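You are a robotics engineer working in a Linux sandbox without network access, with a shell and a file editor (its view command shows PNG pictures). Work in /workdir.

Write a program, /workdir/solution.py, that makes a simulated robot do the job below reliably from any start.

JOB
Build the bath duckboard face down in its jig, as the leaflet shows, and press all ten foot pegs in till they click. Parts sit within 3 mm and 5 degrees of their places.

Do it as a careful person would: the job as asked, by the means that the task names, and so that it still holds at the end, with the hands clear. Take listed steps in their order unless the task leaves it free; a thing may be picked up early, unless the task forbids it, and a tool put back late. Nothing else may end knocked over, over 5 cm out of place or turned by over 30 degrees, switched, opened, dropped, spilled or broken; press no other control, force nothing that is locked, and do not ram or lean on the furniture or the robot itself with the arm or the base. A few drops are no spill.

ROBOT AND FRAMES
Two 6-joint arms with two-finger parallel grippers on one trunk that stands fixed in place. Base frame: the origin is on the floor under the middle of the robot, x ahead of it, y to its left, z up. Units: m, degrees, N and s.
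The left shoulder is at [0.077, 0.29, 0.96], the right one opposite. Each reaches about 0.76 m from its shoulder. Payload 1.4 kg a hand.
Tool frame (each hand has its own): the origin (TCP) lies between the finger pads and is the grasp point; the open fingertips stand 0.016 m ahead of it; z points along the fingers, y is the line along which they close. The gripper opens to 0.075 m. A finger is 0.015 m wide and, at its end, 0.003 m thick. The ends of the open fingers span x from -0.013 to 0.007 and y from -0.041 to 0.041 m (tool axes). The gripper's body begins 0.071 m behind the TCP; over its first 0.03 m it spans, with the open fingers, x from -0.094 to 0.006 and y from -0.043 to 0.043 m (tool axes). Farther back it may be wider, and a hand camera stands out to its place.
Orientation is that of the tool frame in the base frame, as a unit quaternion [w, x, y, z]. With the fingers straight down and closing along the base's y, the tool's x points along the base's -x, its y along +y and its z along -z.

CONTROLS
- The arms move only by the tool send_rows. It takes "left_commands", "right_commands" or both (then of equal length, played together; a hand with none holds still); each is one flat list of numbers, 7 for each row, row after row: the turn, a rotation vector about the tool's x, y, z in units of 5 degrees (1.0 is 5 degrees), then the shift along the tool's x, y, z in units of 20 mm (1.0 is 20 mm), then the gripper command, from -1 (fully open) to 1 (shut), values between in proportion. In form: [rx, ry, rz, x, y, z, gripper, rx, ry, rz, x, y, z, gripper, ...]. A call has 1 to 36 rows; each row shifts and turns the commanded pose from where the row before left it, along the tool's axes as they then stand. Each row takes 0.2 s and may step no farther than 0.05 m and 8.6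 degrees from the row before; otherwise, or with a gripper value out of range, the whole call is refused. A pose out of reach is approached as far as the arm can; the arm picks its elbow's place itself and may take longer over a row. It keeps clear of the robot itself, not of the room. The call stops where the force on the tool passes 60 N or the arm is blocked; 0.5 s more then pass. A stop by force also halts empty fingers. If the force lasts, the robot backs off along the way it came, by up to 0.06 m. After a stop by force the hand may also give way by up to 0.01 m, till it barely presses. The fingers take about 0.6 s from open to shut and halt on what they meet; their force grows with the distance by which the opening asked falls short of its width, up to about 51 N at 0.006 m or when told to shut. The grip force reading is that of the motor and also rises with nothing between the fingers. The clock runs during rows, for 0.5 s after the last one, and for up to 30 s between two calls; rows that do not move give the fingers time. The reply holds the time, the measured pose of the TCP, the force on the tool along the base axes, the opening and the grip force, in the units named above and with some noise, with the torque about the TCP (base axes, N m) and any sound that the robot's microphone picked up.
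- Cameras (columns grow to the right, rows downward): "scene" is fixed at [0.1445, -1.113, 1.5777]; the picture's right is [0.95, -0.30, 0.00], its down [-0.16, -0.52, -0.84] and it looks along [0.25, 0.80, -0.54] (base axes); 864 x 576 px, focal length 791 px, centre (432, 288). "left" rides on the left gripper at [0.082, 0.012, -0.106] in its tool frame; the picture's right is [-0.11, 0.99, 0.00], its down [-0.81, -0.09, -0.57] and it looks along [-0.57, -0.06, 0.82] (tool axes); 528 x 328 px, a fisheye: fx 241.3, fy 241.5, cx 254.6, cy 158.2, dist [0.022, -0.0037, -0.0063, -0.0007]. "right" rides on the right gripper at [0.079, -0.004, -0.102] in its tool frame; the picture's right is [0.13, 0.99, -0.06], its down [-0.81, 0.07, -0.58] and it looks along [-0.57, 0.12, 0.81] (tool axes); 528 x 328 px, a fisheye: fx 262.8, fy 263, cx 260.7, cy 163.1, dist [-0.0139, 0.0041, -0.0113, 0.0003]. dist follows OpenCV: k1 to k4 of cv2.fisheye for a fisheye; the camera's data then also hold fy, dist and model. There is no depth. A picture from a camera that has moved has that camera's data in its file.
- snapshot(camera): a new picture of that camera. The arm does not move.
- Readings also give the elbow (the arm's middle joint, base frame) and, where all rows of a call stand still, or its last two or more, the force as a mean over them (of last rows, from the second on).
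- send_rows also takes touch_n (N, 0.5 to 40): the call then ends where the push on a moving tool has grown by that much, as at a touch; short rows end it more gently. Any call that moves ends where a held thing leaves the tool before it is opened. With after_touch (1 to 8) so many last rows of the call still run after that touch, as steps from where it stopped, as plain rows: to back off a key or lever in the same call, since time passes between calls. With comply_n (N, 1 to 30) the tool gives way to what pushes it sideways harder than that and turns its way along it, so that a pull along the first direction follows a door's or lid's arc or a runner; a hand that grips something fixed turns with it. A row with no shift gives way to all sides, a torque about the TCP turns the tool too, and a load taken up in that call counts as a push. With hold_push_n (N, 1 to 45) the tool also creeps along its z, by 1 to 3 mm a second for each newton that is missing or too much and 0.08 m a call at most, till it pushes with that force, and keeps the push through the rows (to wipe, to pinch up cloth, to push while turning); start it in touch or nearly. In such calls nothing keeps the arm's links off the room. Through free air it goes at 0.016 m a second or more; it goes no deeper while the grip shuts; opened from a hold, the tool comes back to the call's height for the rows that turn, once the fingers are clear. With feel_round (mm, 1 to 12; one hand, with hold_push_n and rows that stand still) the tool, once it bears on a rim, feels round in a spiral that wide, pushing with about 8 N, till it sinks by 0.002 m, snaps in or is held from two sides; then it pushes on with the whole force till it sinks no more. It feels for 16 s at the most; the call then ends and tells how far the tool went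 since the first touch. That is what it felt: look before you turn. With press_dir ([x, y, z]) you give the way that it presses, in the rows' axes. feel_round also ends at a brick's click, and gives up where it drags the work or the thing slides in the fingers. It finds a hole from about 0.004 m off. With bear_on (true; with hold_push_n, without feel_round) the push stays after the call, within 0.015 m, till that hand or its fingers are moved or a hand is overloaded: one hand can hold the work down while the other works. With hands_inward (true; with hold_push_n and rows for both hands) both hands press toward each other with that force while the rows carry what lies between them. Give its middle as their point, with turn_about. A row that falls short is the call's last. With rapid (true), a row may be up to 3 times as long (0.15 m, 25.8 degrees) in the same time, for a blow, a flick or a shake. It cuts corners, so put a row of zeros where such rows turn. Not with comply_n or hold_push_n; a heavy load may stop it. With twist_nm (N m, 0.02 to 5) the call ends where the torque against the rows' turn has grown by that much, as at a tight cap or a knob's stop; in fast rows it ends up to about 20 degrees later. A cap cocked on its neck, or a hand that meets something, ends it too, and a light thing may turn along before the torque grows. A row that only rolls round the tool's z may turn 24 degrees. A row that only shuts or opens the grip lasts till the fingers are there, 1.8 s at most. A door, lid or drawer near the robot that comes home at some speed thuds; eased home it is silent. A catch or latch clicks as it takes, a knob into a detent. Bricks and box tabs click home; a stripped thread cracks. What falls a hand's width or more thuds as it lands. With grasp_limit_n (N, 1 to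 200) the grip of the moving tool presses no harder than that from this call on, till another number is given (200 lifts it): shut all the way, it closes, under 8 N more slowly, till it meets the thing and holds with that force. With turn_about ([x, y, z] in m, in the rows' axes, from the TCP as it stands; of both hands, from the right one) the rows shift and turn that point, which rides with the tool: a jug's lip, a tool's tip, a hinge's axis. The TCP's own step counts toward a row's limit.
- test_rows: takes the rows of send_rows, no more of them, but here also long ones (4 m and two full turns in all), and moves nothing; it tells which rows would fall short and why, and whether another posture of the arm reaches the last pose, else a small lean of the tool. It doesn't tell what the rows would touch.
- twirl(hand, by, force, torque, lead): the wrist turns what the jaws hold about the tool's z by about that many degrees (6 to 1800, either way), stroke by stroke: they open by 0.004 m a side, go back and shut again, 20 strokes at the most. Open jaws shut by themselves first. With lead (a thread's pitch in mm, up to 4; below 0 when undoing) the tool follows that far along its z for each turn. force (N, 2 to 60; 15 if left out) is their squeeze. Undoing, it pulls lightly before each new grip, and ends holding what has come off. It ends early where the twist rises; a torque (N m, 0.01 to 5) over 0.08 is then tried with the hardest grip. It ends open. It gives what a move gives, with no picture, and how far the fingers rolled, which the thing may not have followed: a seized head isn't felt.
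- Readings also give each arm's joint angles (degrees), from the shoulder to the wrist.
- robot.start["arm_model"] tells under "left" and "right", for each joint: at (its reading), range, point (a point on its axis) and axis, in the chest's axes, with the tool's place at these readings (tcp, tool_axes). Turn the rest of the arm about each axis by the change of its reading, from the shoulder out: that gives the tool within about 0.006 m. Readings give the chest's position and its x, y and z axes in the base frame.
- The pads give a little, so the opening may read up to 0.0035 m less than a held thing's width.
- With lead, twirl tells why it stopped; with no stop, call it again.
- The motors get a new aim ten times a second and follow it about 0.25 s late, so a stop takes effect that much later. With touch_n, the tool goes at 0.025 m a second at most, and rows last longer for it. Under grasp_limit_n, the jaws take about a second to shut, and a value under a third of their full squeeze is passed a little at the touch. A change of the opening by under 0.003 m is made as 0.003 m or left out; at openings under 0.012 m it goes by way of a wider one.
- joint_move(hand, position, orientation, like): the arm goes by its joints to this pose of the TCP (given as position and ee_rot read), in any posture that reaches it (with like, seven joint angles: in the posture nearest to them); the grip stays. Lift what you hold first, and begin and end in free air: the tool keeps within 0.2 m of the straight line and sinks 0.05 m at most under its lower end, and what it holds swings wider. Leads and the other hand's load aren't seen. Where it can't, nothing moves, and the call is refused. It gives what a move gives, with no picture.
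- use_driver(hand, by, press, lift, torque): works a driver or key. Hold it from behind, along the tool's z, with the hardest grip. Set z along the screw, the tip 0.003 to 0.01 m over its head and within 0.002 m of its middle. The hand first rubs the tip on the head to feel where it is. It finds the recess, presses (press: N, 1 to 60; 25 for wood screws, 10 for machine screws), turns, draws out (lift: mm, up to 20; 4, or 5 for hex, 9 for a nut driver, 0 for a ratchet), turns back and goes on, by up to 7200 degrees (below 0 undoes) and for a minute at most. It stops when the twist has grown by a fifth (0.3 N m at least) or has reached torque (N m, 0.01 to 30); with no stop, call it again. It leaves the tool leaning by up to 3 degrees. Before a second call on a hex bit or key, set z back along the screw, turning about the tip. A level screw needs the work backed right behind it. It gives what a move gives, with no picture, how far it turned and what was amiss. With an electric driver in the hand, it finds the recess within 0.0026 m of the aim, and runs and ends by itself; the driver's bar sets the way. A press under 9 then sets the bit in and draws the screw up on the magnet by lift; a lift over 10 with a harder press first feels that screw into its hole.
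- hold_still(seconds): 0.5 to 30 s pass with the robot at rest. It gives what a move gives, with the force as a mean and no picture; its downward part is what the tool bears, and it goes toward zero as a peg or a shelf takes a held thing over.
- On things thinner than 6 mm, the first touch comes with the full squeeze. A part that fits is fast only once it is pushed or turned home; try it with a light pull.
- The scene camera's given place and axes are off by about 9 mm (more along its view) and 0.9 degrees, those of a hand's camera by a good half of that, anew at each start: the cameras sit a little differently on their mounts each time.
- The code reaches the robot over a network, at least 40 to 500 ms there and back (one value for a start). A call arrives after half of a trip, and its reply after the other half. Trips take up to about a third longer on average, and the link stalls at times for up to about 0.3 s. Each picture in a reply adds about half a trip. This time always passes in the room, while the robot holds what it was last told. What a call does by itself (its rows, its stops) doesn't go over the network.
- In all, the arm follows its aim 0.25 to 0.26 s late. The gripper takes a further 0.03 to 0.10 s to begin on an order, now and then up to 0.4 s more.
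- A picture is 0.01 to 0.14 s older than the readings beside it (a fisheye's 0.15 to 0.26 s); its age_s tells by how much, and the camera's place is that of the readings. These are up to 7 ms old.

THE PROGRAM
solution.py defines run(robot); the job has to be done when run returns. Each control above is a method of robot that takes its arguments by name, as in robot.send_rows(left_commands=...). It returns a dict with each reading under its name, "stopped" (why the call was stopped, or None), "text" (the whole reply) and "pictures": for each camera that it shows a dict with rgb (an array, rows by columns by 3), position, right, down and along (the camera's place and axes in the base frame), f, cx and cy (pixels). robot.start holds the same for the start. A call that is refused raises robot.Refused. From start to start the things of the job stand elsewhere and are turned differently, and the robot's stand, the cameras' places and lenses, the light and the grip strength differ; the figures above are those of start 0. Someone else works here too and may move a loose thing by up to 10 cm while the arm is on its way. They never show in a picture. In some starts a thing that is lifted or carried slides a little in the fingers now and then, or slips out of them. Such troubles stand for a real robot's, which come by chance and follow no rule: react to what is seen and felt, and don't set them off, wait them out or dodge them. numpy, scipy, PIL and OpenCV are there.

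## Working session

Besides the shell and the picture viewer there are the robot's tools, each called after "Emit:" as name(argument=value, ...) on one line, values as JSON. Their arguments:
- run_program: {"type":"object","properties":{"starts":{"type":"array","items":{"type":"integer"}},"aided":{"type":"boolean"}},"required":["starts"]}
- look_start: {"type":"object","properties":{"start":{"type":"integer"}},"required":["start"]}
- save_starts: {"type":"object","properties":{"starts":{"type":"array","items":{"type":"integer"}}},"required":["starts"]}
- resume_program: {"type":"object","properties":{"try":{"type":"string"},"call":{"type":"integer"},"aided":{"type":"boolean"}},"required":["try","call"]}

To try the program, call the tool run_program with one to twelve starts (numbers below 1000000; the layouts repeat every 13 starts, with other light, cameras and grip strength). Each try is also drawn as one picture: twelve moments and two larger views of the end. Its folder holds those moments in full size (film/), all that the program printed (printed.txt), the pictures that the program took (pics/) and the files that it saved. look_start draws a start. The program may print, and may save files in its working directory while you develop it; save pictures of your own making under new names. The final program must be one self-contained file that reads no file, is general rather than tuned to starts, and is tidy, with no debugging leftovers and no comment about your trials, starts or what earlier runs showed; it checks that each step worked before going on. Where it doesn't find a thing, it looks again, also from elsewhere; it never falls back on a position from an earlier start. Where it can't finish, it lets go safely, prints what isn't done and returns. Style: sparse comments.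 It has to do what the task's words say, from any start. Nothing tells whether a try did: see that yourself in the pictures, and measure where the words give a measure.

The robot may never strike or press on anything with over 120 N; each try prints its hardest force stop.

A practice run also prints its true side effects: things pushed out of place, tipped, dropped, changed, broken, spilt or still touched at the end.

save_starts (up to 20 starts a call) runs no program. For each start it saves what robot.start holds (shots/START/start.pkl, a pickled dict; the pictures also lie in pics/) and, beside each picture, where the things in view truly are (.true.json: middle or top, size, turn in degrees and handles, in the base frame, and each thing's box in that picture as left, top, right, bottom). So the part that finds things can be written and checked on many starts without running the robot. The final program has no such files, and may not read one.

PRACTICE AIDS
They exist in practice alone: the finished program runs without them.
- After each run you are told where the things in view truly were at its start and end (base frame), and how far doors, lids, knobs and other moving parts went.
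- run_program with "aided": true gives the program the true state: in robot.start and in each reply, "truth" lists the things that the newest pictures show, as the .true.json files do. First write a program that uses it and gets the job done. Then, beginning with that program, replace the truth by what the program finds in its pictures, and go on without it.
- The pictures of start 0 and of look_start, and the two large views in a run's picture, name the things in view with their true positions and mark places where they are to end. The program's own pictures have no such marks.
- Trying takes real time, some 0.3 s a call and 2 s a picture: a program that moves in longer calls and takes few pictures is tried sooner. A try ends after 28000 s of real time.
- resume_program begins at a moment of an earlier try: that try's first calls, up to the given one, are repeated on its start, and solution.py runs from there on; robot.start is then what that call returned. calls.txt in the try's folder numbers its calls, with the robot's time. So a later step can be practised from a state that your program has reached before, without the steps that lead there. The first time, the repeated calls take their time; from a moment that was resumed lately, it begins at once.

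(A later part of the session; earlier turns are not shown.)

```bash
cd /workdir && python final.py /tmp/clean.py && sed -n 1,560p /tmp/clean.py
```

```text
unused set()
undefined set()
2205 lines; over 120: 0 over 130: 0
"""Builds the bath duckboard face down in its jig: five slats, two battens, then ten foot pegs."""
import collections
import contextlib
import copy
import itertools

import cv2
import numpy as np
from numpy.linalg import inv, norm
from scipy import ndimage
from scipy.optimize import linear_sum_assignment
from scipy.sparse import csgraph
from scipy.spatial.transform import Rotation

UP = np.array([0.0, 0.0, 1.0])
DEG = np.pi / 180
BASES = {"left": np.array([0.06, 0.3, 0.96]), "right": np.array([0.06, -0.3, 0.96])}
LINKS = np.array([0.02, 0.264, 0.25224, 0.074])
CRANK = -13.76 * DEG
TOOL = np.array([0.044, 0.0, 0.1663])
LOWEST = np.array([-140, -80, 28, -85, -83, -114]) * DEG
HIGHEST = np.array([140, 114, 170, 85, 83, 114]) * DEG


def unit(v):
    return v / norm(v, axis=-1, keepdims=True)


def rot(vector):
    return cv2.Rodrigues(np.asarray(vector, float))[0]


def rotvec(matrix):
    return Rotation.from_matrix(matrix).as_rotvec()


def wrap(angle, period=2 * np.pi):
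    return (angle + period / 2) % period - period / 2


def heading(yaw):
    return np.array([np.cos(yaw), np.sin(yaw), 0.0])


def pose(R, p):
    T = np.zeros(np.broadcast_shapes(np.shape(R)[:-2], np.shape(p)[:-1]) + (4, 4))
    T[..., :3, :3], T[..., :3, 3], T[..., 3, 3] = R, p, 1
    return T


def apply(T, points):
    return np.asarray(points) @ np.swapaxes(T[..., :3, :3], -1, -2) + (T[:3, 3] if T.ndim == 2 else T[..., None, :3, 3])


def nudge(step):
    return pose(rot(step[:3]), step[3:6])


def six(T):
    return np.r_[rotvec(T[:3, :3]), T[:3, 3]]


def shift(vector):
    return pose(np.eye(3), vector)


def spin(yaw):
    return pose(about(2, yaw), np.zeros(3))


def yaw_of(T):
    return np.arctan2(T[1, 0], T[0, 0])


def about(axis, angle):
    """Turns about a base axis (0, 1 or 2), for one angle or an array of them."""
    angle = np.asarray(angle, float)
    i, j = (axis + 1) % 3, (axis + 2) % 3
    R = np.zeros(angle.shape + (3, 3))
    R[..., axis, axis] = 1
    R[..., i, i] = R[..., j, j] = np.cos(angle)
    R[..., j, i], R[..., i, j] = np.sin(angle), -np.sin(angle)
    return R


def tool_axes(yaw, tilt=0.0, lean=0.0):
    """Fingers down, then tilted ahead about their closing line, then leant to the left."""
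    return about(2, yaw) @ about(0, lean) @ about(1, np.pi - np.asarray(tilt))


def joints_at(side, q):
    """Shoulder, elbow and the two wrist points."""
    out = heading(q[0])
    angles = np.array([np.pi / 2, q[1], q[1] + q[2] + CRANK, q[1] + q[2] + q[3]])[:, None]
    return BASES[side] + np.cumsum(LINKS[:, None] * (np.sin(angles) * out + np.cos(angles) * UP), 0)


def forward(side, q):
    R = about(2, q[0]) @ about(1, q[1] + q[2] + q[3]) @ about(0, -q[4]) @ about(2, q[5])
    return pose(R, joints_at(side, q)[3] + R @ TOOL)


def inverse(side, T):
    """Joint angles for one tool pose or many."""
    R = T[..., :3, :3]
    wrist = T[..., :3, 3] - R @ TOOL - BASES[side]
    yaw = np.arctan2(wrist[..., 1], wrist[..., 0])
    local = about(2, -yaw) @ R
    pitch = np.arctan2(local[..., 0, 2], local[..., 2, 2]) % (2 * np.pi)
    r = np.hypot(wrist[..., 0], wrist[..., 1]) - LINKS[0] - LINKS[3] * np.sin(pitch)
    z = wrist[..., 2] - LINKS[3] * np.cos(pitch)
    upper, fore = LINKS[1:3]
    bend = np.arccos(np.clip((r * r + z * z - upper ** 2 - fore ** 2) / (2 * upper * fore), -1, 1))
    lift = np.arctan2(r, z) - np.arctan2(fore * np.sin(bend), upper + fore * np.cos(bend))
    return np.stack([yaw, lift, bend - CRANK, pitch - lift - bend + CRANK, np.arcsin(np.clip(local[..., 1, 2], -1, 1)),
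                     np.arctan2(local[..., 1, 0], local[..., 1, 1])], -1)


def jacobian(side, q, point=(0, 0, 0)):
    """Shift of a tool point (rows 0-2) and turn (rows 3-5) per joint, in base axes."""
    T, (shoulder, elbow, wrist, flange) = forward(side, q), joints_at(side, q)
    across = heading(q[0] + np.pi / 2)
    axes = np.array([UP, across, across, across, np.cross(unit(flange - wrist), across), T[:3, 2]])
    pivots = np.array([BASES[side], shoulder, elbow, wrist, flange, flange])
    return np.r_[np.cross(axes, apply(T, point) - pivots).T, axes.T]


def levers(q):
    """Lever of the hand's weight about each joint."""
    upper, fore, hand = np.moveaxis(np.cumsum(q[..., 1:4], -1), -1, 0)
    wrist = 0.14 * np.sin(hand)
    elbow = wrist + LINKS[2] * np.sin(fore + CRANK)
    return np.stack([0 * hand, elbow + LINKS[1] * np.sin(upper), elbow, wrist, 0.07 * np.sin(q[..., 4]), 0 * hand], -1)


class View:
    """A picture with its lens; T is the camera's pose in the room."""

    def __init__(self, picture):
        self.rgb = cv2.GaussianBlur(np.asarray(picture["rgb"], np.float32), (0, 0), 0.6)
        self.faintest = 1 + 2 * np.percentile(np.abs(self.rgb[:, 1:] - self.rgb[:, :-1]).mean(2), 50)
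        axes = np.array([picture[k] for k in ("right", "down", "along")], float).T
        self.T = pose(Rotation.from_matrix(axes).as_matrix(), picture["position"])
        self.focal = np.array([picture["f"], picture.get("fy", picture["f"])], float)
        self.centre = np.array([picture["cx"], picture["cy"]], float) - 0.5
        self.dist = np.asarray(picture["dist"], float) if picture.get("model") == "fisheye" else None
        self.usable = np.zeros(self.rgb.shape[:2], np.float32)
        self.usable[3:-3, 3:-3] = 1
        if self.dist is not None:
            v, u = np.indices(self.usable.shape)
            self.usable[np.hypot(u - u.mean(), v - v.mean()) > 0.95 * u.mean()] = 0

    def bend(self, angle):
        a2, k = angle * angle, self.dist
        return angle * (1 + a2 * (k[0] + a2 * (k[1] + a2 * (k[2] + a2 * k[3]))))

    def project(self, points):
        local = apply(inv(self.T), points)
        if self.dist is None:
            return local[..., :2] / np.maximum(local[..., 2:], 0.02) * self.focal + self.centre
        radius = np.maximum(np.hypot(local[..., 0], local[..., 1]), 1e-9)
        angle = np.arctan2(radius, local[..., 2])
        bent = self.bend(np.minimum(angle, 1.25)) + np.maximum(angle - 1.25, 0)
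        return local[..., :2] * (bent / radius)[..., None] * self.focal + self.centre

    def on_level(self, points, z):
        """Where the sight lines through points meet a level."""
        rays = points - self.T[:3, 3]
        return self.T[:3, 3] + rays * (z - self.T[2, 3]) / rays[..., 2:]

    def without(self, lumps, grow=3):
        """The same view with the outlines of some convex point sets ruled out."""
        other = copy.copy(self)
        other.usable = self.usable.copy()
        for lump in lumps:
            lump = lump[apply(inv(self.T), lump)[:, 2] > 0.005]
            if len(lump) > 2:
                hull = cv2.convexHull(np.int32(np.round(self.project(lump))))
                cv2.fillConvexPoly(other.usable, hull, 0)
                cv2.polylines(other.usable, [hull], True, 0, 2 * grow)
        return other


def sample(image, uv):
    uv = np.asarray(uv, np.float32)
    if uv.ndim == 2:
        return sample(image, uv[None])[0] if len(uv) else np.zeros((0,) + image.shape[2:])
    return cv2.remap(image, uv, None, cv2.INTER_LINEAR)


DARK, BRIGHT, ANY = 1, -1, 0
CORNERS = np.mgrid[-1:2:2, -1:2:2, -1:2:2].reshape(3, -1).T
PLATE, MAT = 0.010, 0.008
PITCH, SPAN = 0.042, 0.065
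SLAT, BATTEN, BLOCK = (0.24, 0.032, 0.014), (0.224, 0.024, 0.018), (0.173, 0.126, 0.025)
NOTCH, BORE = 0.004, 0.00345
POST, POSTS = (0.0075, 0.009, 0.0206), (0.0165, 0.108)  # a post's size, and its place from a batten's middle
HEAD_R, HEAD_H, SHANK_R, PEG_L = 0.0085, 0.010, 0.003, 0.032
HEAD = -HEAD_H / 2 * UP
SLAT_HOLES = np.array([[-SPAN, 0, 0], [SPAN, 0, 0]])
BATTEN_HOLES = np.array([[k * PITCH, 0, 0] for k in range(-2, 3)])
BLOCK_HOLES = np.array([[(k // 3 - 1.5) * 0.048, (1 - k % 3) * 0.048, 0] for k in range(10)])


class Shape:
    """Edge samples of a rigid thing, and the boxes it is made of. Its origin is the middle of its top."""

    def __init__(self, scale=1.0):
        self.scale, self.rows, self.boxes = scale, [], []

    def edge(self, a, b, faces, outward, kind, gap):
        length = norm(b - a)
        count = max(1, int(length / gap))
        margin = min(0.0025, 0.4 * length) / length
        for t in (np.linspace(margin, 1 - margin, count) if count > 1 else [0.5]):
            self.rows.append(np.concatenate([a + t * (b - a), (b - a) / length, *faces, outward, [kind]]))

    def box(self, centre, size, kind, gap, top_only=False):
        centre, half, axes = np.asarray(centre, float), np.asarray(size) / 2, np.eye(3)
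        self.boxes.append(np.r_[centre, half])
        for k, i, j in ((0, 1, 2), (1, 0, 2), (2, 0, 1)):
            for a, b in itertools.product((-axes[i], axes[i]), (-axes[j], axes[j])):
                middle, along = centre + half * (a + b), half[k] * axes[k]
                if not top_only:
                    self.edge(middle - along, middle + along, (a, b), a + b, kind, gap)
                elif b[2] > 0:
                    self.edge(middle - along, middle + along, (UP, -UP), a, kind, gap)

    def holes(self, centres, count):
        for centre, angle in itertools.product(centres, np.arange(count) * 2 * np.pi / count):
            out = heading(angle)
            self.rows.append(np.concatenate([centre + BORE * out, heading(angle + np.pi / 2), UP, -UP, out, [DARK]]))

    def done(self):
        self.rows, self.boxes = np.array(self.rows), np.reshape(self.boxes, (-1, 6)) * self.scale
        self.rows[:, :3] *= self.scale
        return self

    def outline(self, eye):
        """Points, tangents, outward directions and kinds of the edges that an eye sees."""
        point, tangent, a, b, outward, kind = np.split(self.rows, [3, 6, 9, 12, 15], axis=1)
        sight = eye - point
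        keep = (sight * a).sum(1) * (sight * b).sum(1) < 0
        keep[keep] = ~self.hides(eye, point[keep], -1e-4)
        return point[keep], tangent[keep], outward[keep], kind[keep, 0]

    def hides(self, eye, points, grow):
        rays = points - eye
        rays = np.where(np.abs(rays) < 1e-9, 1e-9, rays)[:, None]
        middle, half = (self.boxes[:, :3] - eye) / rays, (self.boxes[:, 3:] + grow) / np.abs(rays)
        enter, leave = (middle - half).max(2), (middle + half).min(2)
        return ((enter < leave) & (enter > 0) & (enter < 1)).any(1)

    def distance(self, points):
        beyond = np.abs(points[..., None, :] - self.boxes[:, :3]) - self.boxes[:, 3:]
        return (norm(np.maximum(beyond, 0), axis=-1) + np.minimum(beyond.max(-1), 0)).min(-1)


class PegShape(Shape):
    """A round head, and below it a shank with a ball end."""

    def __init__(self, scale):
        super().__init__(scale)
        self.boxes = scale * np.array([[0, 0, -HEAD_H / 2, 0.9 * HEAD_R, 0.9 * HEAD_R, HEAD_H / 2],
                                       [0, 0, -PEG_L / 2, SHANK_R, SHANK_R, PEG_L / 2]])

    def outline(self, eye):
        eye, rows = eye / self.scale, []
        across, ball = unit(np.cross(UP, eye) + 1e-9), (SHANK_R - PEG_L) * UP
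        for z, face in ((0, 1), (-HEAD_H, -1)):
            for out in map(heading, np.arange(28) * np.pi / 14):
                point = HEAD_R * out + z * UP
                behind_shank = face < 0 and eye[2] < z and abs(point @ across) < SHANK_R + 0.001
                if (eye - point) @ out * face * (eye[2] - z) < 0 and not behind_shank:
                    rows.append([*point, -out[1], out[0], 0, *(out + face * UP), DARK])
        for out in (across, -across):
            rows += [[*(HEAD_R * out - z * UP), *UP, *out, DARK] for z in np.linspace(0.2, 0.8, 4) * HEAD_H]
            for z in np.linspace(-HEAD_H - 0.003, ball[2], 9):
                point = SHANK_R * out + z * UP
                rows.append([*point, *UP, *out, ANY])
        onward = unit(np.cross(across, eye - ball))
        for angle in np.linspace(0.15, 0.85, 6) * np.pi:
            out = np.cos(angle) * across + np.sin(angle) * onward
            rows.append([*(ball + SHANK_R * out), *(np.cos(angle) * onward - np.sin(angle) * across), *out, ANY])
        point, tangent, outward, kind = np.split(np.array(rows), [3, 6, 9], axis=1)
        crossing = point + (eye - point) * (-HEAD_H - point[:, 2:]) / (eye[2] - point[:, 2:] + 1e-9)
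        keep = (kind[:, 0] == DARK) | (eye[2] < -HEAD_H) | (np.hypot(*crossing.T[:2]) > HEAD_R + 0.001)
        return point[keep] * self.scale, tangent[keep], outward[keep], kind[keep, 0]


def jig_shape(scale, filled=False):
    shape = Shape(scale)
    if filled:
        row = BATTEN_HOLES[:, [1, 0, 2]]
        for middle in row + SLAT[2] / 2 * UP:
            shape.box(middle, SLAT, ANY, 0.02, top_only=True)
        for top in SLAT_HOLES + (SLAT[2] + BATTEN[2] - NOTCH) * UP:
            shape.box(top - BATTEN[2] / 2 * UP, np.take(BATTEN, [1, 0, 2]), ANY, 0.01, top_only=True)
            shape.holes(top + row, 6)
    shape.box([0, 0, -PLATE / 2], [0.2682, 0.2382, PLATE], BRIGHT, 0.014, top_only=True)
    for end in (-1, 1):
        shape.box([end * 0.125, 0, 0.00265], [0.0079, 0.1992, 0.0053], DARK, 0.012)
        for k in range(6):
            shape.box([end * 0.105, (k - 2.5) * PITCH, 0.00265], [0.0193, 0.0083, 0.0053], DARK, 0.0056)
        for side, pair in itertools.product((-1, 1), (-1, 1)):
            shape.box([end * SPAN + pair * POSTS[0], side * POSTS[1], POST[2] / 2], POST, DARK, 0.0044)
    return shape.done()


def drilled_shape(scale, size, holes):
    shape = Shape(scale)
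    shape.box([0, 0, -size[2] / 2], size, ANY, 0.01, top_only=True)
    shape.holes(holes, 16 if len(holes) < 3 else 10)
    return shape.done()


def bar_shape(scale, kind, face=0):
    """A slat or a batten that lies the right way up (face 0), on its side (1) or upside down (2)."""
    (length, width, height), holes, notch = (SLAT, SLAT_HOLES, 0) if kind == "slat" else (BATTEN, BATTEN_HOLES, NOTCH)
    if face != 1:
        return drilled_shape(scale, (length, width, height - notch * face / 2), [] if face and not notch else holes)
    shape = Shape(scale)
    shape.box([0, 0, -width / 2], (length, height, width), ANY, 0.005, top_only=True)
    for row in shape.rows:
        if row[1] == -height / 2 and abs(wrap(row[0], PITCH)) < SLAT[1] / 2:
            row[1] += notch
    return shape.done()


def finger_shape(width):
    shape = Shape()
    front = np.array([[7, -0.3, 16], [7, 2.8, 16], [7, 7.6, -10.9], [7, 19.0, -38.2]]) / 1000
    back = np.array([[-4.2, -0.4, 16], [-63.9, 2.95, -50]]) / 1000
    for mirror in np.array([[1, 1, 1], [1, -1, 1]]):
        for (a, b), outward, gap in ((front[:2], UP, 0.003), (front[1:3], [0, 1, 0], 0.0025),
                                     (front[2:], [0, 1, 0], 0.0028), (back, [0, -1, 0], 0.007)):
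            a, b = ([a, b] + np.array([0, width / 2, 0])) * mirror
            shape.edge(a, b, (UP, -UP), outward * mirror, DARK, gap)
    return shape.done()


def hand_lumps(width):
    """The fingers and the gripper's body as convex point sets in the tool frame."""
    levels = [(0.016, -0.005, 0.003), (-0.011, -0.030, 0.0078), (-0.052, -0.068, 0.025), (-0.066, -0.085, 0.025)]
    rings = [np.array([[x, width / 2 + y, z] for x in np.linspace(0.007, back, 4) for y in (0, thick)])
             for z, back, thick in levels]
    lumps = [np.r_[a, b] * [1, side, 1] for a, b in zip(rings, rings[1:]) for side in (-1, 1)]
    return lumps + [np.mgrid[-0.094:0.007:4j, -0.055:0.055:5j, -0.11:-0.062:2j].reshape(3, -1).T]


Fit = collections.namedtuple("Fit", "T step information support count")


def merit(found):
    return found.count * found.support


def trace(view, shape, T, others=()):
    """The edge samples that a view should show: points, pixels, outward normals and kinds."""
    eye = view.T[:3, 3]
    point, tangent, outward, kind = shape.outline(apply(inv(T), eye))
    uv, ahead, beside = view.project(apply(T, np.stack([point, point + 1e-4 * tangent, point + 1e-4 * outward])))
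    normal = unit(ahead - uv + 1e-12)[:, ::-1] * [1, -1]
    normal *= np.sign((normal * (beside - uv)).sum(1))[:, None]
    keep = sample(view.usable, uv) > 0.99
    for other in others:
        if keep.any():
            back = inv(other.T)
            keep[keep] = ~other.shape.hides(apply(back, eye), apply(back @ T, point[keep]), [0.0005, 0.0005, -0.001])
    return point[keep], uv[keep], normal[keep], kind[keep]


def edge_offsets(view, uv, normal, kind, reach):
    """How far along each normal the picture has an edge of that kind, and whether it has one."""
    steps = np.arange(-reach - 1, reach + 1.01, 0.5)
    line = uv[:, None] + normal[:, None] * steps[:, None]
    profile = sample(view.rgb, line)
    slope, steps = profile[:, 2:] - profile[:, :-2], steps[2:-2]
    slope = np.where(kind[:, None] == ANY, np.sqrt((slope ** 2).mean(2)), kind[:, None] * slope.mean(2))
    before, here, after = slope[:, :-2], slope[:, 1:-1], slope[:, 2:]
    peak = (here >= after) & (here > before) & (here > view.faintest) & (sample(view.usable, line[:, 2:-2]) > 0.5)
    best = np.arange(len(uv)), (peak * here * np.exp(-(steps / reach) ** 2)).argmax(1)
    curve = np.minimum(before[best] - 2 * here[best] + after[best], -1e-6)
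    return (steps[best[1]] + 0.25 * (before[best] - after[best]) / curve) * peak[best], peak[best]


def covariance(spread):
    spread = np.asarray(spread, float)
    return spread if spread.ndim == 2 else np.diag((spread * ([DEG] * 3 + [0.001] * 3)) ** 2)


def fit(view, shape, T, spread, others=(), reaches=(5, 4, 3, 2, 2), step=np.zeros(6)):
    """Moves a shape onto its edges in a view; spread is the doubt about T (degrees and mm, own axes)."""
    prior = inv(covariance(spread))
    for reach in reaches:
        point, uv, normal, kind = trace(view, shape, T @ nudge(step), others)
        if len(point) < 8:
            return Fit(T, np.zeros(6), np.zeros((6, 6)), 0.0, 0)
        offset, found = edge_offsets(view, uv, normal, kind, reach)
        turned = point @ rot(step[:3]).T
        moved = view.project(apply(T, turned + step[3:] + 1e-5 * np.eye(3)[:, None]))
        slope = ((moved - uv) * normal).sum(2).T / 1e-5
        J, change = np.c_[np.cross(turned, slope), slope], np.zeros(6)
        for width in (0.6, 0.4, 0.25, 0.25):
            weight = found / (1 + ((offset - J @ change) / (width * reach)) ** 2) ** 2 / 0.7 ** 2
            information = (J.T * weight) @ J
            change = np.linalg.solve(information + prior, (J.T * weight) @ offset - prior @ step)
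        step = step + change
    agree = found & (np.abs(offset - J @ change) < 0.9)
    return Fit(T @ nudge(step), step, information, agree.mean(), int(agree.sum()))


def search(view, shape, T, spread, others=(), count=1500):
    """Like fit, for a pose that may be many pixels off."""
    soft = cv2.GaussianBlur(np.log(view.rgb.mean(2) + 10), (0, 0), 1.8)
    slope = np.dstack([cv2.Sobel(soft, cv2.CV_32F, 1, 0), cv2.Sobel(soft, cv2.CV_32F, 0, 1)])
    slope *= (view.usable / (norm(slope, axis=2) + 0.4))[..., None]
    point, _, normal, kind = trace(view, shape, T, others)
    if len(point) < 8:
        return fit(view, shape, T, spread, others)
    rng = np.random.default_rng(0)
    some = rng.permutation(len(point))[:120]
    root = np.linalg.cholesky(covariance(spread))

    def scores(steps):
        moved = point[some] @ Rotation.from_rotvec(-steps[:, :3]).as_matrix() + steps[:, None, 3:]
        match = (sample(slope, view.project(apply(T, moved))) * normal[some]).sum(2)
        return np.where(kind[some] == ANY, np.abs(match), kind[some] * match).mean(1)

    steps = 1.2 * rng.normal(size=(count, 6)) @ root.T
    fits = [fit(view, shape, T, spread, others)]
    for step in steps[np.argsort(-scores(steps))[:4]]:
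        for shrink in (0.3, 0.15):
            near = step + shrink * np.r_[np.zeros((1, 6)), rng.normal(size=(150, 6))] @ root.T
            step = near[scores(near).argmax()]
        fits.append(fit(view, shape, T, spread, others, step=step))
    return max(fits, key=merit)


def from_above(view, z, cell):
    """The work area redrawn from above: its points, colours and where the view shows it."""
    x, y = np.meshgrid(np.arange(0.15, 0.85, cell), np.arange(-0.65, 0.8, cell), indexing="ij")
    points = np.dstack([x, y, np.full(x.shape, z)])
    uv = view.project(points)
    return points, sample(view.rgb, uv), sample(view.usable, uv) > 0.99


def peaks(score, size, floor):
    cells = np.argwhere((score == ndimage.maximum_filter(score, size)) & (score > floor))
    return tuple(cells[np.argsort(-score[tuple(cells.T)])].T)


def disc(size):
    return cv2.getStructuringElement(cv2.MORPH_ELLIPSE, (size, size))


def darkness(rgb):
    """By what share each cell is darker than what lies round it."""
    grey = rgb[..., :2].mean(2) + 10
    return np.minimum(1 - grey / cv2.morphologyEx(grey, cv2.MORPH_CLOSE, disc(9)), 0.4)


def match_marks(view, z, marked, clear, period, keep, measure=darkness, per_yaw=1):
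    """Poses at which some points fall on marks and the clear ones do not."""
    cell = 0.003
    points, rgb, shown = from_above(view, z, cell)
    marks = cv2.GaussianBlur(measure(rgb) * shown, (0, 0), 0.8)
    found = []
    for yaw in np.arange(0, period, 2.5 * DEG):
        kernel = np.zeros((121, 121), np.float32)
        for spots, weight in ((marked, 1), (clear, -1)):
            np.add.at(kernel, tuple(np.int32(np.round(spots @ about(2, yaw).T / cell + 60)).T[:2]), weight / len(spots))
        score = cv2.filter2D(marks, -1, kernel, borderType=cv2.BORDER_CONSTANT)
        for _ in range(per_yaw):
            best = np.unravel_index(score.argmax(), score.shape)
            found.append((score[best], pose(about(2, yaw), points[best])))
            score[(np.abs((points - points[best]) @ about(2, yaw)) < [0.15, 0.025, 1]).all(2)] = -1
    return [T for _, T in sorted(found, key=lambda entry: -entry[0])[:keep]]


def find_jig(view, level, scale):
    fits = []
    for size in (scale - 0.02, scale + 0.02):
        shape = jig_shape(size)
        grid = np.mgrid[-0.128:0.129:0.004, -0.112:0.113:0.004, 0.003:0.004].reshape(3, -1).T * size
        gap = (np.abs(grid[:, None] - shape.boxes[1:, :3]) - shape.boxes[1:, 3:]).max(2).min(1)
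        for T in match_marks(view, level + PLATE * size, grid[gap < 0], grid[(gap > 0.005) & (gap < 0.03)], np.pi, 2):
            fits.append(search(view, shape, T, [1.5, 1.5, 2, 6, 6, 6], count=500))
    return max(fits, key=merit)


def find_block(view, level, scale):
    """The best fit of the pegs' block; its support also counts how even its top is and how dark its holes are."""
    def rated(found):
        top, marks = (view.project(apply(found.T, points)) for points in (between, holes[:, None] + 0.003 * ring))
        top, marks = (np.log(sample(view.rgb, uv) + 10)[shown] for uv, shown in (
            (top, sample(view.usable, top) > 0.99), (marks, sample(view.usable, marks).min(1) > 0.99)))
        if len(marks) < 4 or len(top) < 20:
            return found._replace(support=0.0)
        even = (np.abs(top - np.median(top, 0)).max(1) < 0.2).mean()
        dark = ((marks - np.median(top, 0)).mean(2).min(1) < -0.15).mean()
        return found._replace(support=found.support * min(even / 0.65, dark / 0.8, 1))

    shape, holes, ring = drilled_shape(scale, BLOCK, []), BLOCK_HOLES * scale, about(2, np.arange(8) * np.pi / 4)[:, 0]
    between = (holes[:, None] + 0.018 * ring).reshape(-1, 3)
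    fits = [rated(search(view, shape, T @ shift([step, 0, 0]), [0.7, 0.7, 3, 5, 5, 4], count=300))
            for T in match_marks(view, level + BLOCK[2], holes, between, 2 * np.pi, 6) for step in (-0.046, 0, 0.046)]
    return max(fits, key=merit)


def dark_spots(view, z):
    """Where a view has small round marks that may be holes."""
    points, rgb, shown = from_above(view, z, 0.0015)
    grey = cv2.GaussianBlur(rgb[..., 0], (0, 0), 1.0) + 10
    ring = cv2.circle(np.zeros((13, 13), np.uint8), (6, 6), 5, 1)
    score = (1 - grey / cv2.erode(grey, ring)) * cv2.erode(np.uint8(shown), ring)
    return points[peaks(score, 7, 0.15)][:80]


def hole_rows(spots, holes):
    """Poses of a bar at which two, or of a longer row at least three, of its holes fall on spots."""
    poses = []
    a, b = spots[np.array(np.triu_indices(len(spots), 1))]
    for first, last in itertools.combinations(holes, 2):
        for k in np.flatnonzero(np.abs(norm(b - a, axis=1) / (last - first) - 1) < 0.07):
            row = a[k] + np.outer((holes - first) / (last - first), b[k] - a[k])
            T = pose(about(2, np.arctan2(*(b[k] - a[k])[1::-1]) % np.pi), row.mean(0))
            hits = (norm(row[:, None] - spots, axis=2).min(1) < 0.004).sum()
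            repeats = (np.allclose(T, other, atol=[0.05] * 3 + [0.004]) for other in poses)
            if hits >= min(len(holes), 3) and not any(repeats):
                poses.append(T)
    return poses


def find_bars(view, scale, heights):
    """The slats and battens that a view shows, the clearest first; some are the same bar read differently."""
    rated = []
    for z in heights:
        spots = dark_spots(view, z)
        for kind, holes in (("slat", SLAT_HOLES), ("batten", BATTEN_HOLES)):
            shape = bar_shape(scale, kind)
            for T in hole_rows(spots, scale * holes[:, 0]):
                found = fit(view, shape, T, [3, 1.5, 1.5, 4, 4, 5], reaches=(3, 2, 2))
                if found.support > 0.75 and found.count > 0.62 * len(shape.rows):
                    rated.append((merit(found), kind, found))
    return [(kind, found) for _, kind, found in sorted(rated, key=lambda entry: -entry[0])]


def same_bar(first, second):
    T = inv(first) @ second
    return abs(T[0, 3]) < 0.18 and abs(T[1, 3]) < 0.016 and abs(T[0, 0]) > 0.98


def wooden_stripes(view, kind, scale, z):
    """Poses of the stripes that stand out most by the tints of a slat or a batten."""
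    axis, guesses = np.outer(np.linspace(-0.11, 0.11, 45), [scale, 0, 0]), []
    beyond = np.outer(np.repeat([-0.145, -0.135, 0.135, 0.145], 8), [scale, 0, 0])
    beside = np.r_[axis + [0, 0.03, 0], axis - [0, 0.03, 0], beyond]
    for tint in np.float32([[1, -0.6, 0], [0.3, 0.3, 0]] if kind == "slat" else [[1, -1, 0], [0.5, 0, -0.5]]):
        def stripes(rgb):
```

```bash
cd /workdir && python final.py && grep -c -E "note\(|checkpoint\(|traceback|open\(" solution.py; grep -n -E "\bnote\(|checkpoint\(|traceback|\bopen\(|truth" solution.py; tail -25 solution.py
```

```text
unused set()
undefined set()
2205 lines; over 120: 0 over 130: 0
0
                if not self.loose_pegs():
                    return
                self.move_peg(*self.next_hop())


def run(robot):
    job = Pegger(robot)
    try:
        job.seek_jig()
        for arm in job.arms:
            job.calibrate(arm)
        job.lay_all("slat")
        job.lay_all("batten")
        job.press_all()
    except Exception as trouble:
        print("Stopped:", trouble)
    for arm in job.arms:
        with contextlib.suppress(Failure, robot.Refused):
            if arm.held:
                job.recover(arm)
            job.park(arm)
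    missing = {kind: job.seated(kind).count(None) if job.jig else "all" for kind in ("slat", "batten")}
    missing["peg"] = 2 * len(BATTEN_HOLES) - job.clicked
    undone = [f"{count} {kind}(s)" for kind, count in missing.items() if count]
    print("Not in place: " + ", ".join(undone) if undone else "The duckboard is built, and all ten pegs have clicked.")
```

Emit:
run_program(starts=[226,227])

```text
start 226: the program ran to its end; ended at 1429 s after 495 calls; force stops 0; side effects: none; picture: runs/068_start226/film.png
truly, at the start (base frame, m): duckboard jig middle [0.504, 0.227, 0.757], turned -66.0 degrees; cypress slat middle [0.444, 0.397, 0.749], turned -171.0 degrees; cypress slat middle [0.423, 0.451, 0.749], turned -166.0 degrees; cypress slat middle [0.416, 0.497, 0.749], turned 16.0 degrees; cypress slat middle [0.389, 0.568, 0.749], turned -165.0 degrees; cypress slat middle [0.395, 0.618, 0.749], turned -164.0 degrees; notched batten middle [0.324, 0.06, 0.744], turned -174.0 degrees; notched batten middle [0.531, -0.008, 0.751], turned 102.0 degrees; foot peg middle [0.44, -0.076, 0.762], turned -32.0 degrees; foot peg middle [0.452, -0.127, 0.761], turned -54.0 degrees; foot peg middle [0.459, -0.158, 0.761], turned -19.0 degrees; foot peg middle [0.498, -0.052, 0.762], turned 39.0 degrees; foot peg middle [0.509, -0.095, 0.762], turned -16.0 degrees; foot peg middle [0.525, -0.158, 0.761], turned 144.0 degrees; foot peg middle [0.646, -0.032, 0.751], turned -106.0 degrees; foot peg middle [0.651, -0.105, 0.751], turned 157.0 degrees
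truly, at the end (base frame, m): duckboard jig middle [0.503, 0.227, 0.757], turned -66.0 degrees; cypress slat middle [0.466, 0.211, 0.759], turned 114.0 degrees; cypress slat middle [0.574, 0.259, 0.759], turned 114.0 degrees; cypress slat middle [0.43, 0.195, 0.759], turned -66.0 degrees; cypress slat middle [0.538, 0.242, 0.759], turned 114.0 degrees; cypress slat middle [0.502, 0.226, 0.759], turned 114.0 degrees; notched batten middle [0.527, 0.17, 0.77], turned -66.0 degrees; notched batten middle [0.477, 0.283, 0.77], turned 114.0 degrees; foot peg middle [0.563, 0.186, 0.773], turned -2.0 degrees; foot peg middle [0.478, 0.282, 0.774], turned -5.0 degrees; foot peg middle [0.55, 0.315, 0.773], turned 30.0 degrees; foot peg middle [0.441, 0.267, 0.774], turned 73.0 degrees; foot peg middle [0.514, 0.298, 0.773], turned 25.0 degrees; foot peg middle [0.454, 0.139, 0.773], turned 173.0 degrees; foot peg middle [0.527, 0.17, 0.773], turned -136.0 degrees; foot peg middle [0.49, 0.155, 0.773], turned -162.0 degrees
The duckboard is built, and all ten pegs have clicked.

start 227: the program ran to its end; ended at 1645 s after 575 calls; force stops 0; side effects: none; picture: runs/068_start227/film.png
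truly, at the start (base frame, m): duckboard jig middle [0.512, 0.114, 0.753], turned -84.0 degrees; cypress slat middle [0.495, 0.279, 0.745], turned -180.0 degrees; cypress slat middle [0.517, 0.338, 0.745], turned 178.0 degrees; cypress slat middle [0.489, 0.402, 0.745], turned -180.0 degrees; cypress slat middle [0.498, 0.449, 0.745], turned 180.0 degrees; cypress slat middle [0.491, 0.502, 0.745], turned -178.0 degrees; notched batten middle [0.518, -0.056, 0.747], turned 92.0 degrees; notched batten middle [0.529, -0.097, 0.747], turned -85.0 degrees; foot peg middle [0.431, -0.163, 0.757], turned 97.0 degrees; foot peg middle [0.433, -0.207, 0.757], turned -81.0 degrees; foot peg middle [0.435, -0.251, 0.757], turned -88.0 degrees; foot peg middle [0.474, -0.162, 0.757], turned -51.0 degrees; foot peg middle [0.476, -0.205, 0.757], turned 176.0 degrees; foot peg middle [0.478, -0.249, 0.757], turned -88.0 degrees; foot peg middle [0.652, -0.142, 0.746], turned 171.0 degrees; foot peg middle [0.548, -0.33, 0.739], turned -29.0 degrees
truly, at the end (base frame, m): duckboard jig middle [0.511, 0.113, 0.753], turned -84.0 degrees; cypress slat middle [0.51, 0.113, 0.754], turned 96.0 degrees; cypress slat middle [0.432, 0.104, 0.754], turned 96.0 degrees; cypress slat middle [0.549, 0.117, 0.754], turned 96.0 degrees; cypress slat middle [0.588, 0.122, 0.754], turned 96.0 degrees; cypress slat middle [0.471, 0.109, 0.754], turned 96.0 degrees; notched batten middle [0.517, 0.053, 0.765], turned 96.0 degrees; notched batten middle [0.503, 0.173, 0.765], turned -84.0 degrees; foot peg middle [0.465, 0.169, 0.768], turned 132.0 degrees; foot peg middle [0.517, 0.053, 0.769], turned -54.0 degrees; foot peg middle [0.478, 0.048, 0.77], turned -56.0 degrees; foot peg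 middle [0.556, 0.057, 0.768], turned -39.0 degrees; foot peg middle [0.426, 0.165, 0.769], turned -139.0 degrees; foot peg middle [0.439, 0.044, 0.768], turned -55.0 degrees; foot peg middle [0.543, 0.178, 0.769], turned -150.0 degrees; foot peg middle [0.582, 0.182, 0.768], turned 179.0 degrees
The duckboard is built, and all ten pegs have clicked.
```

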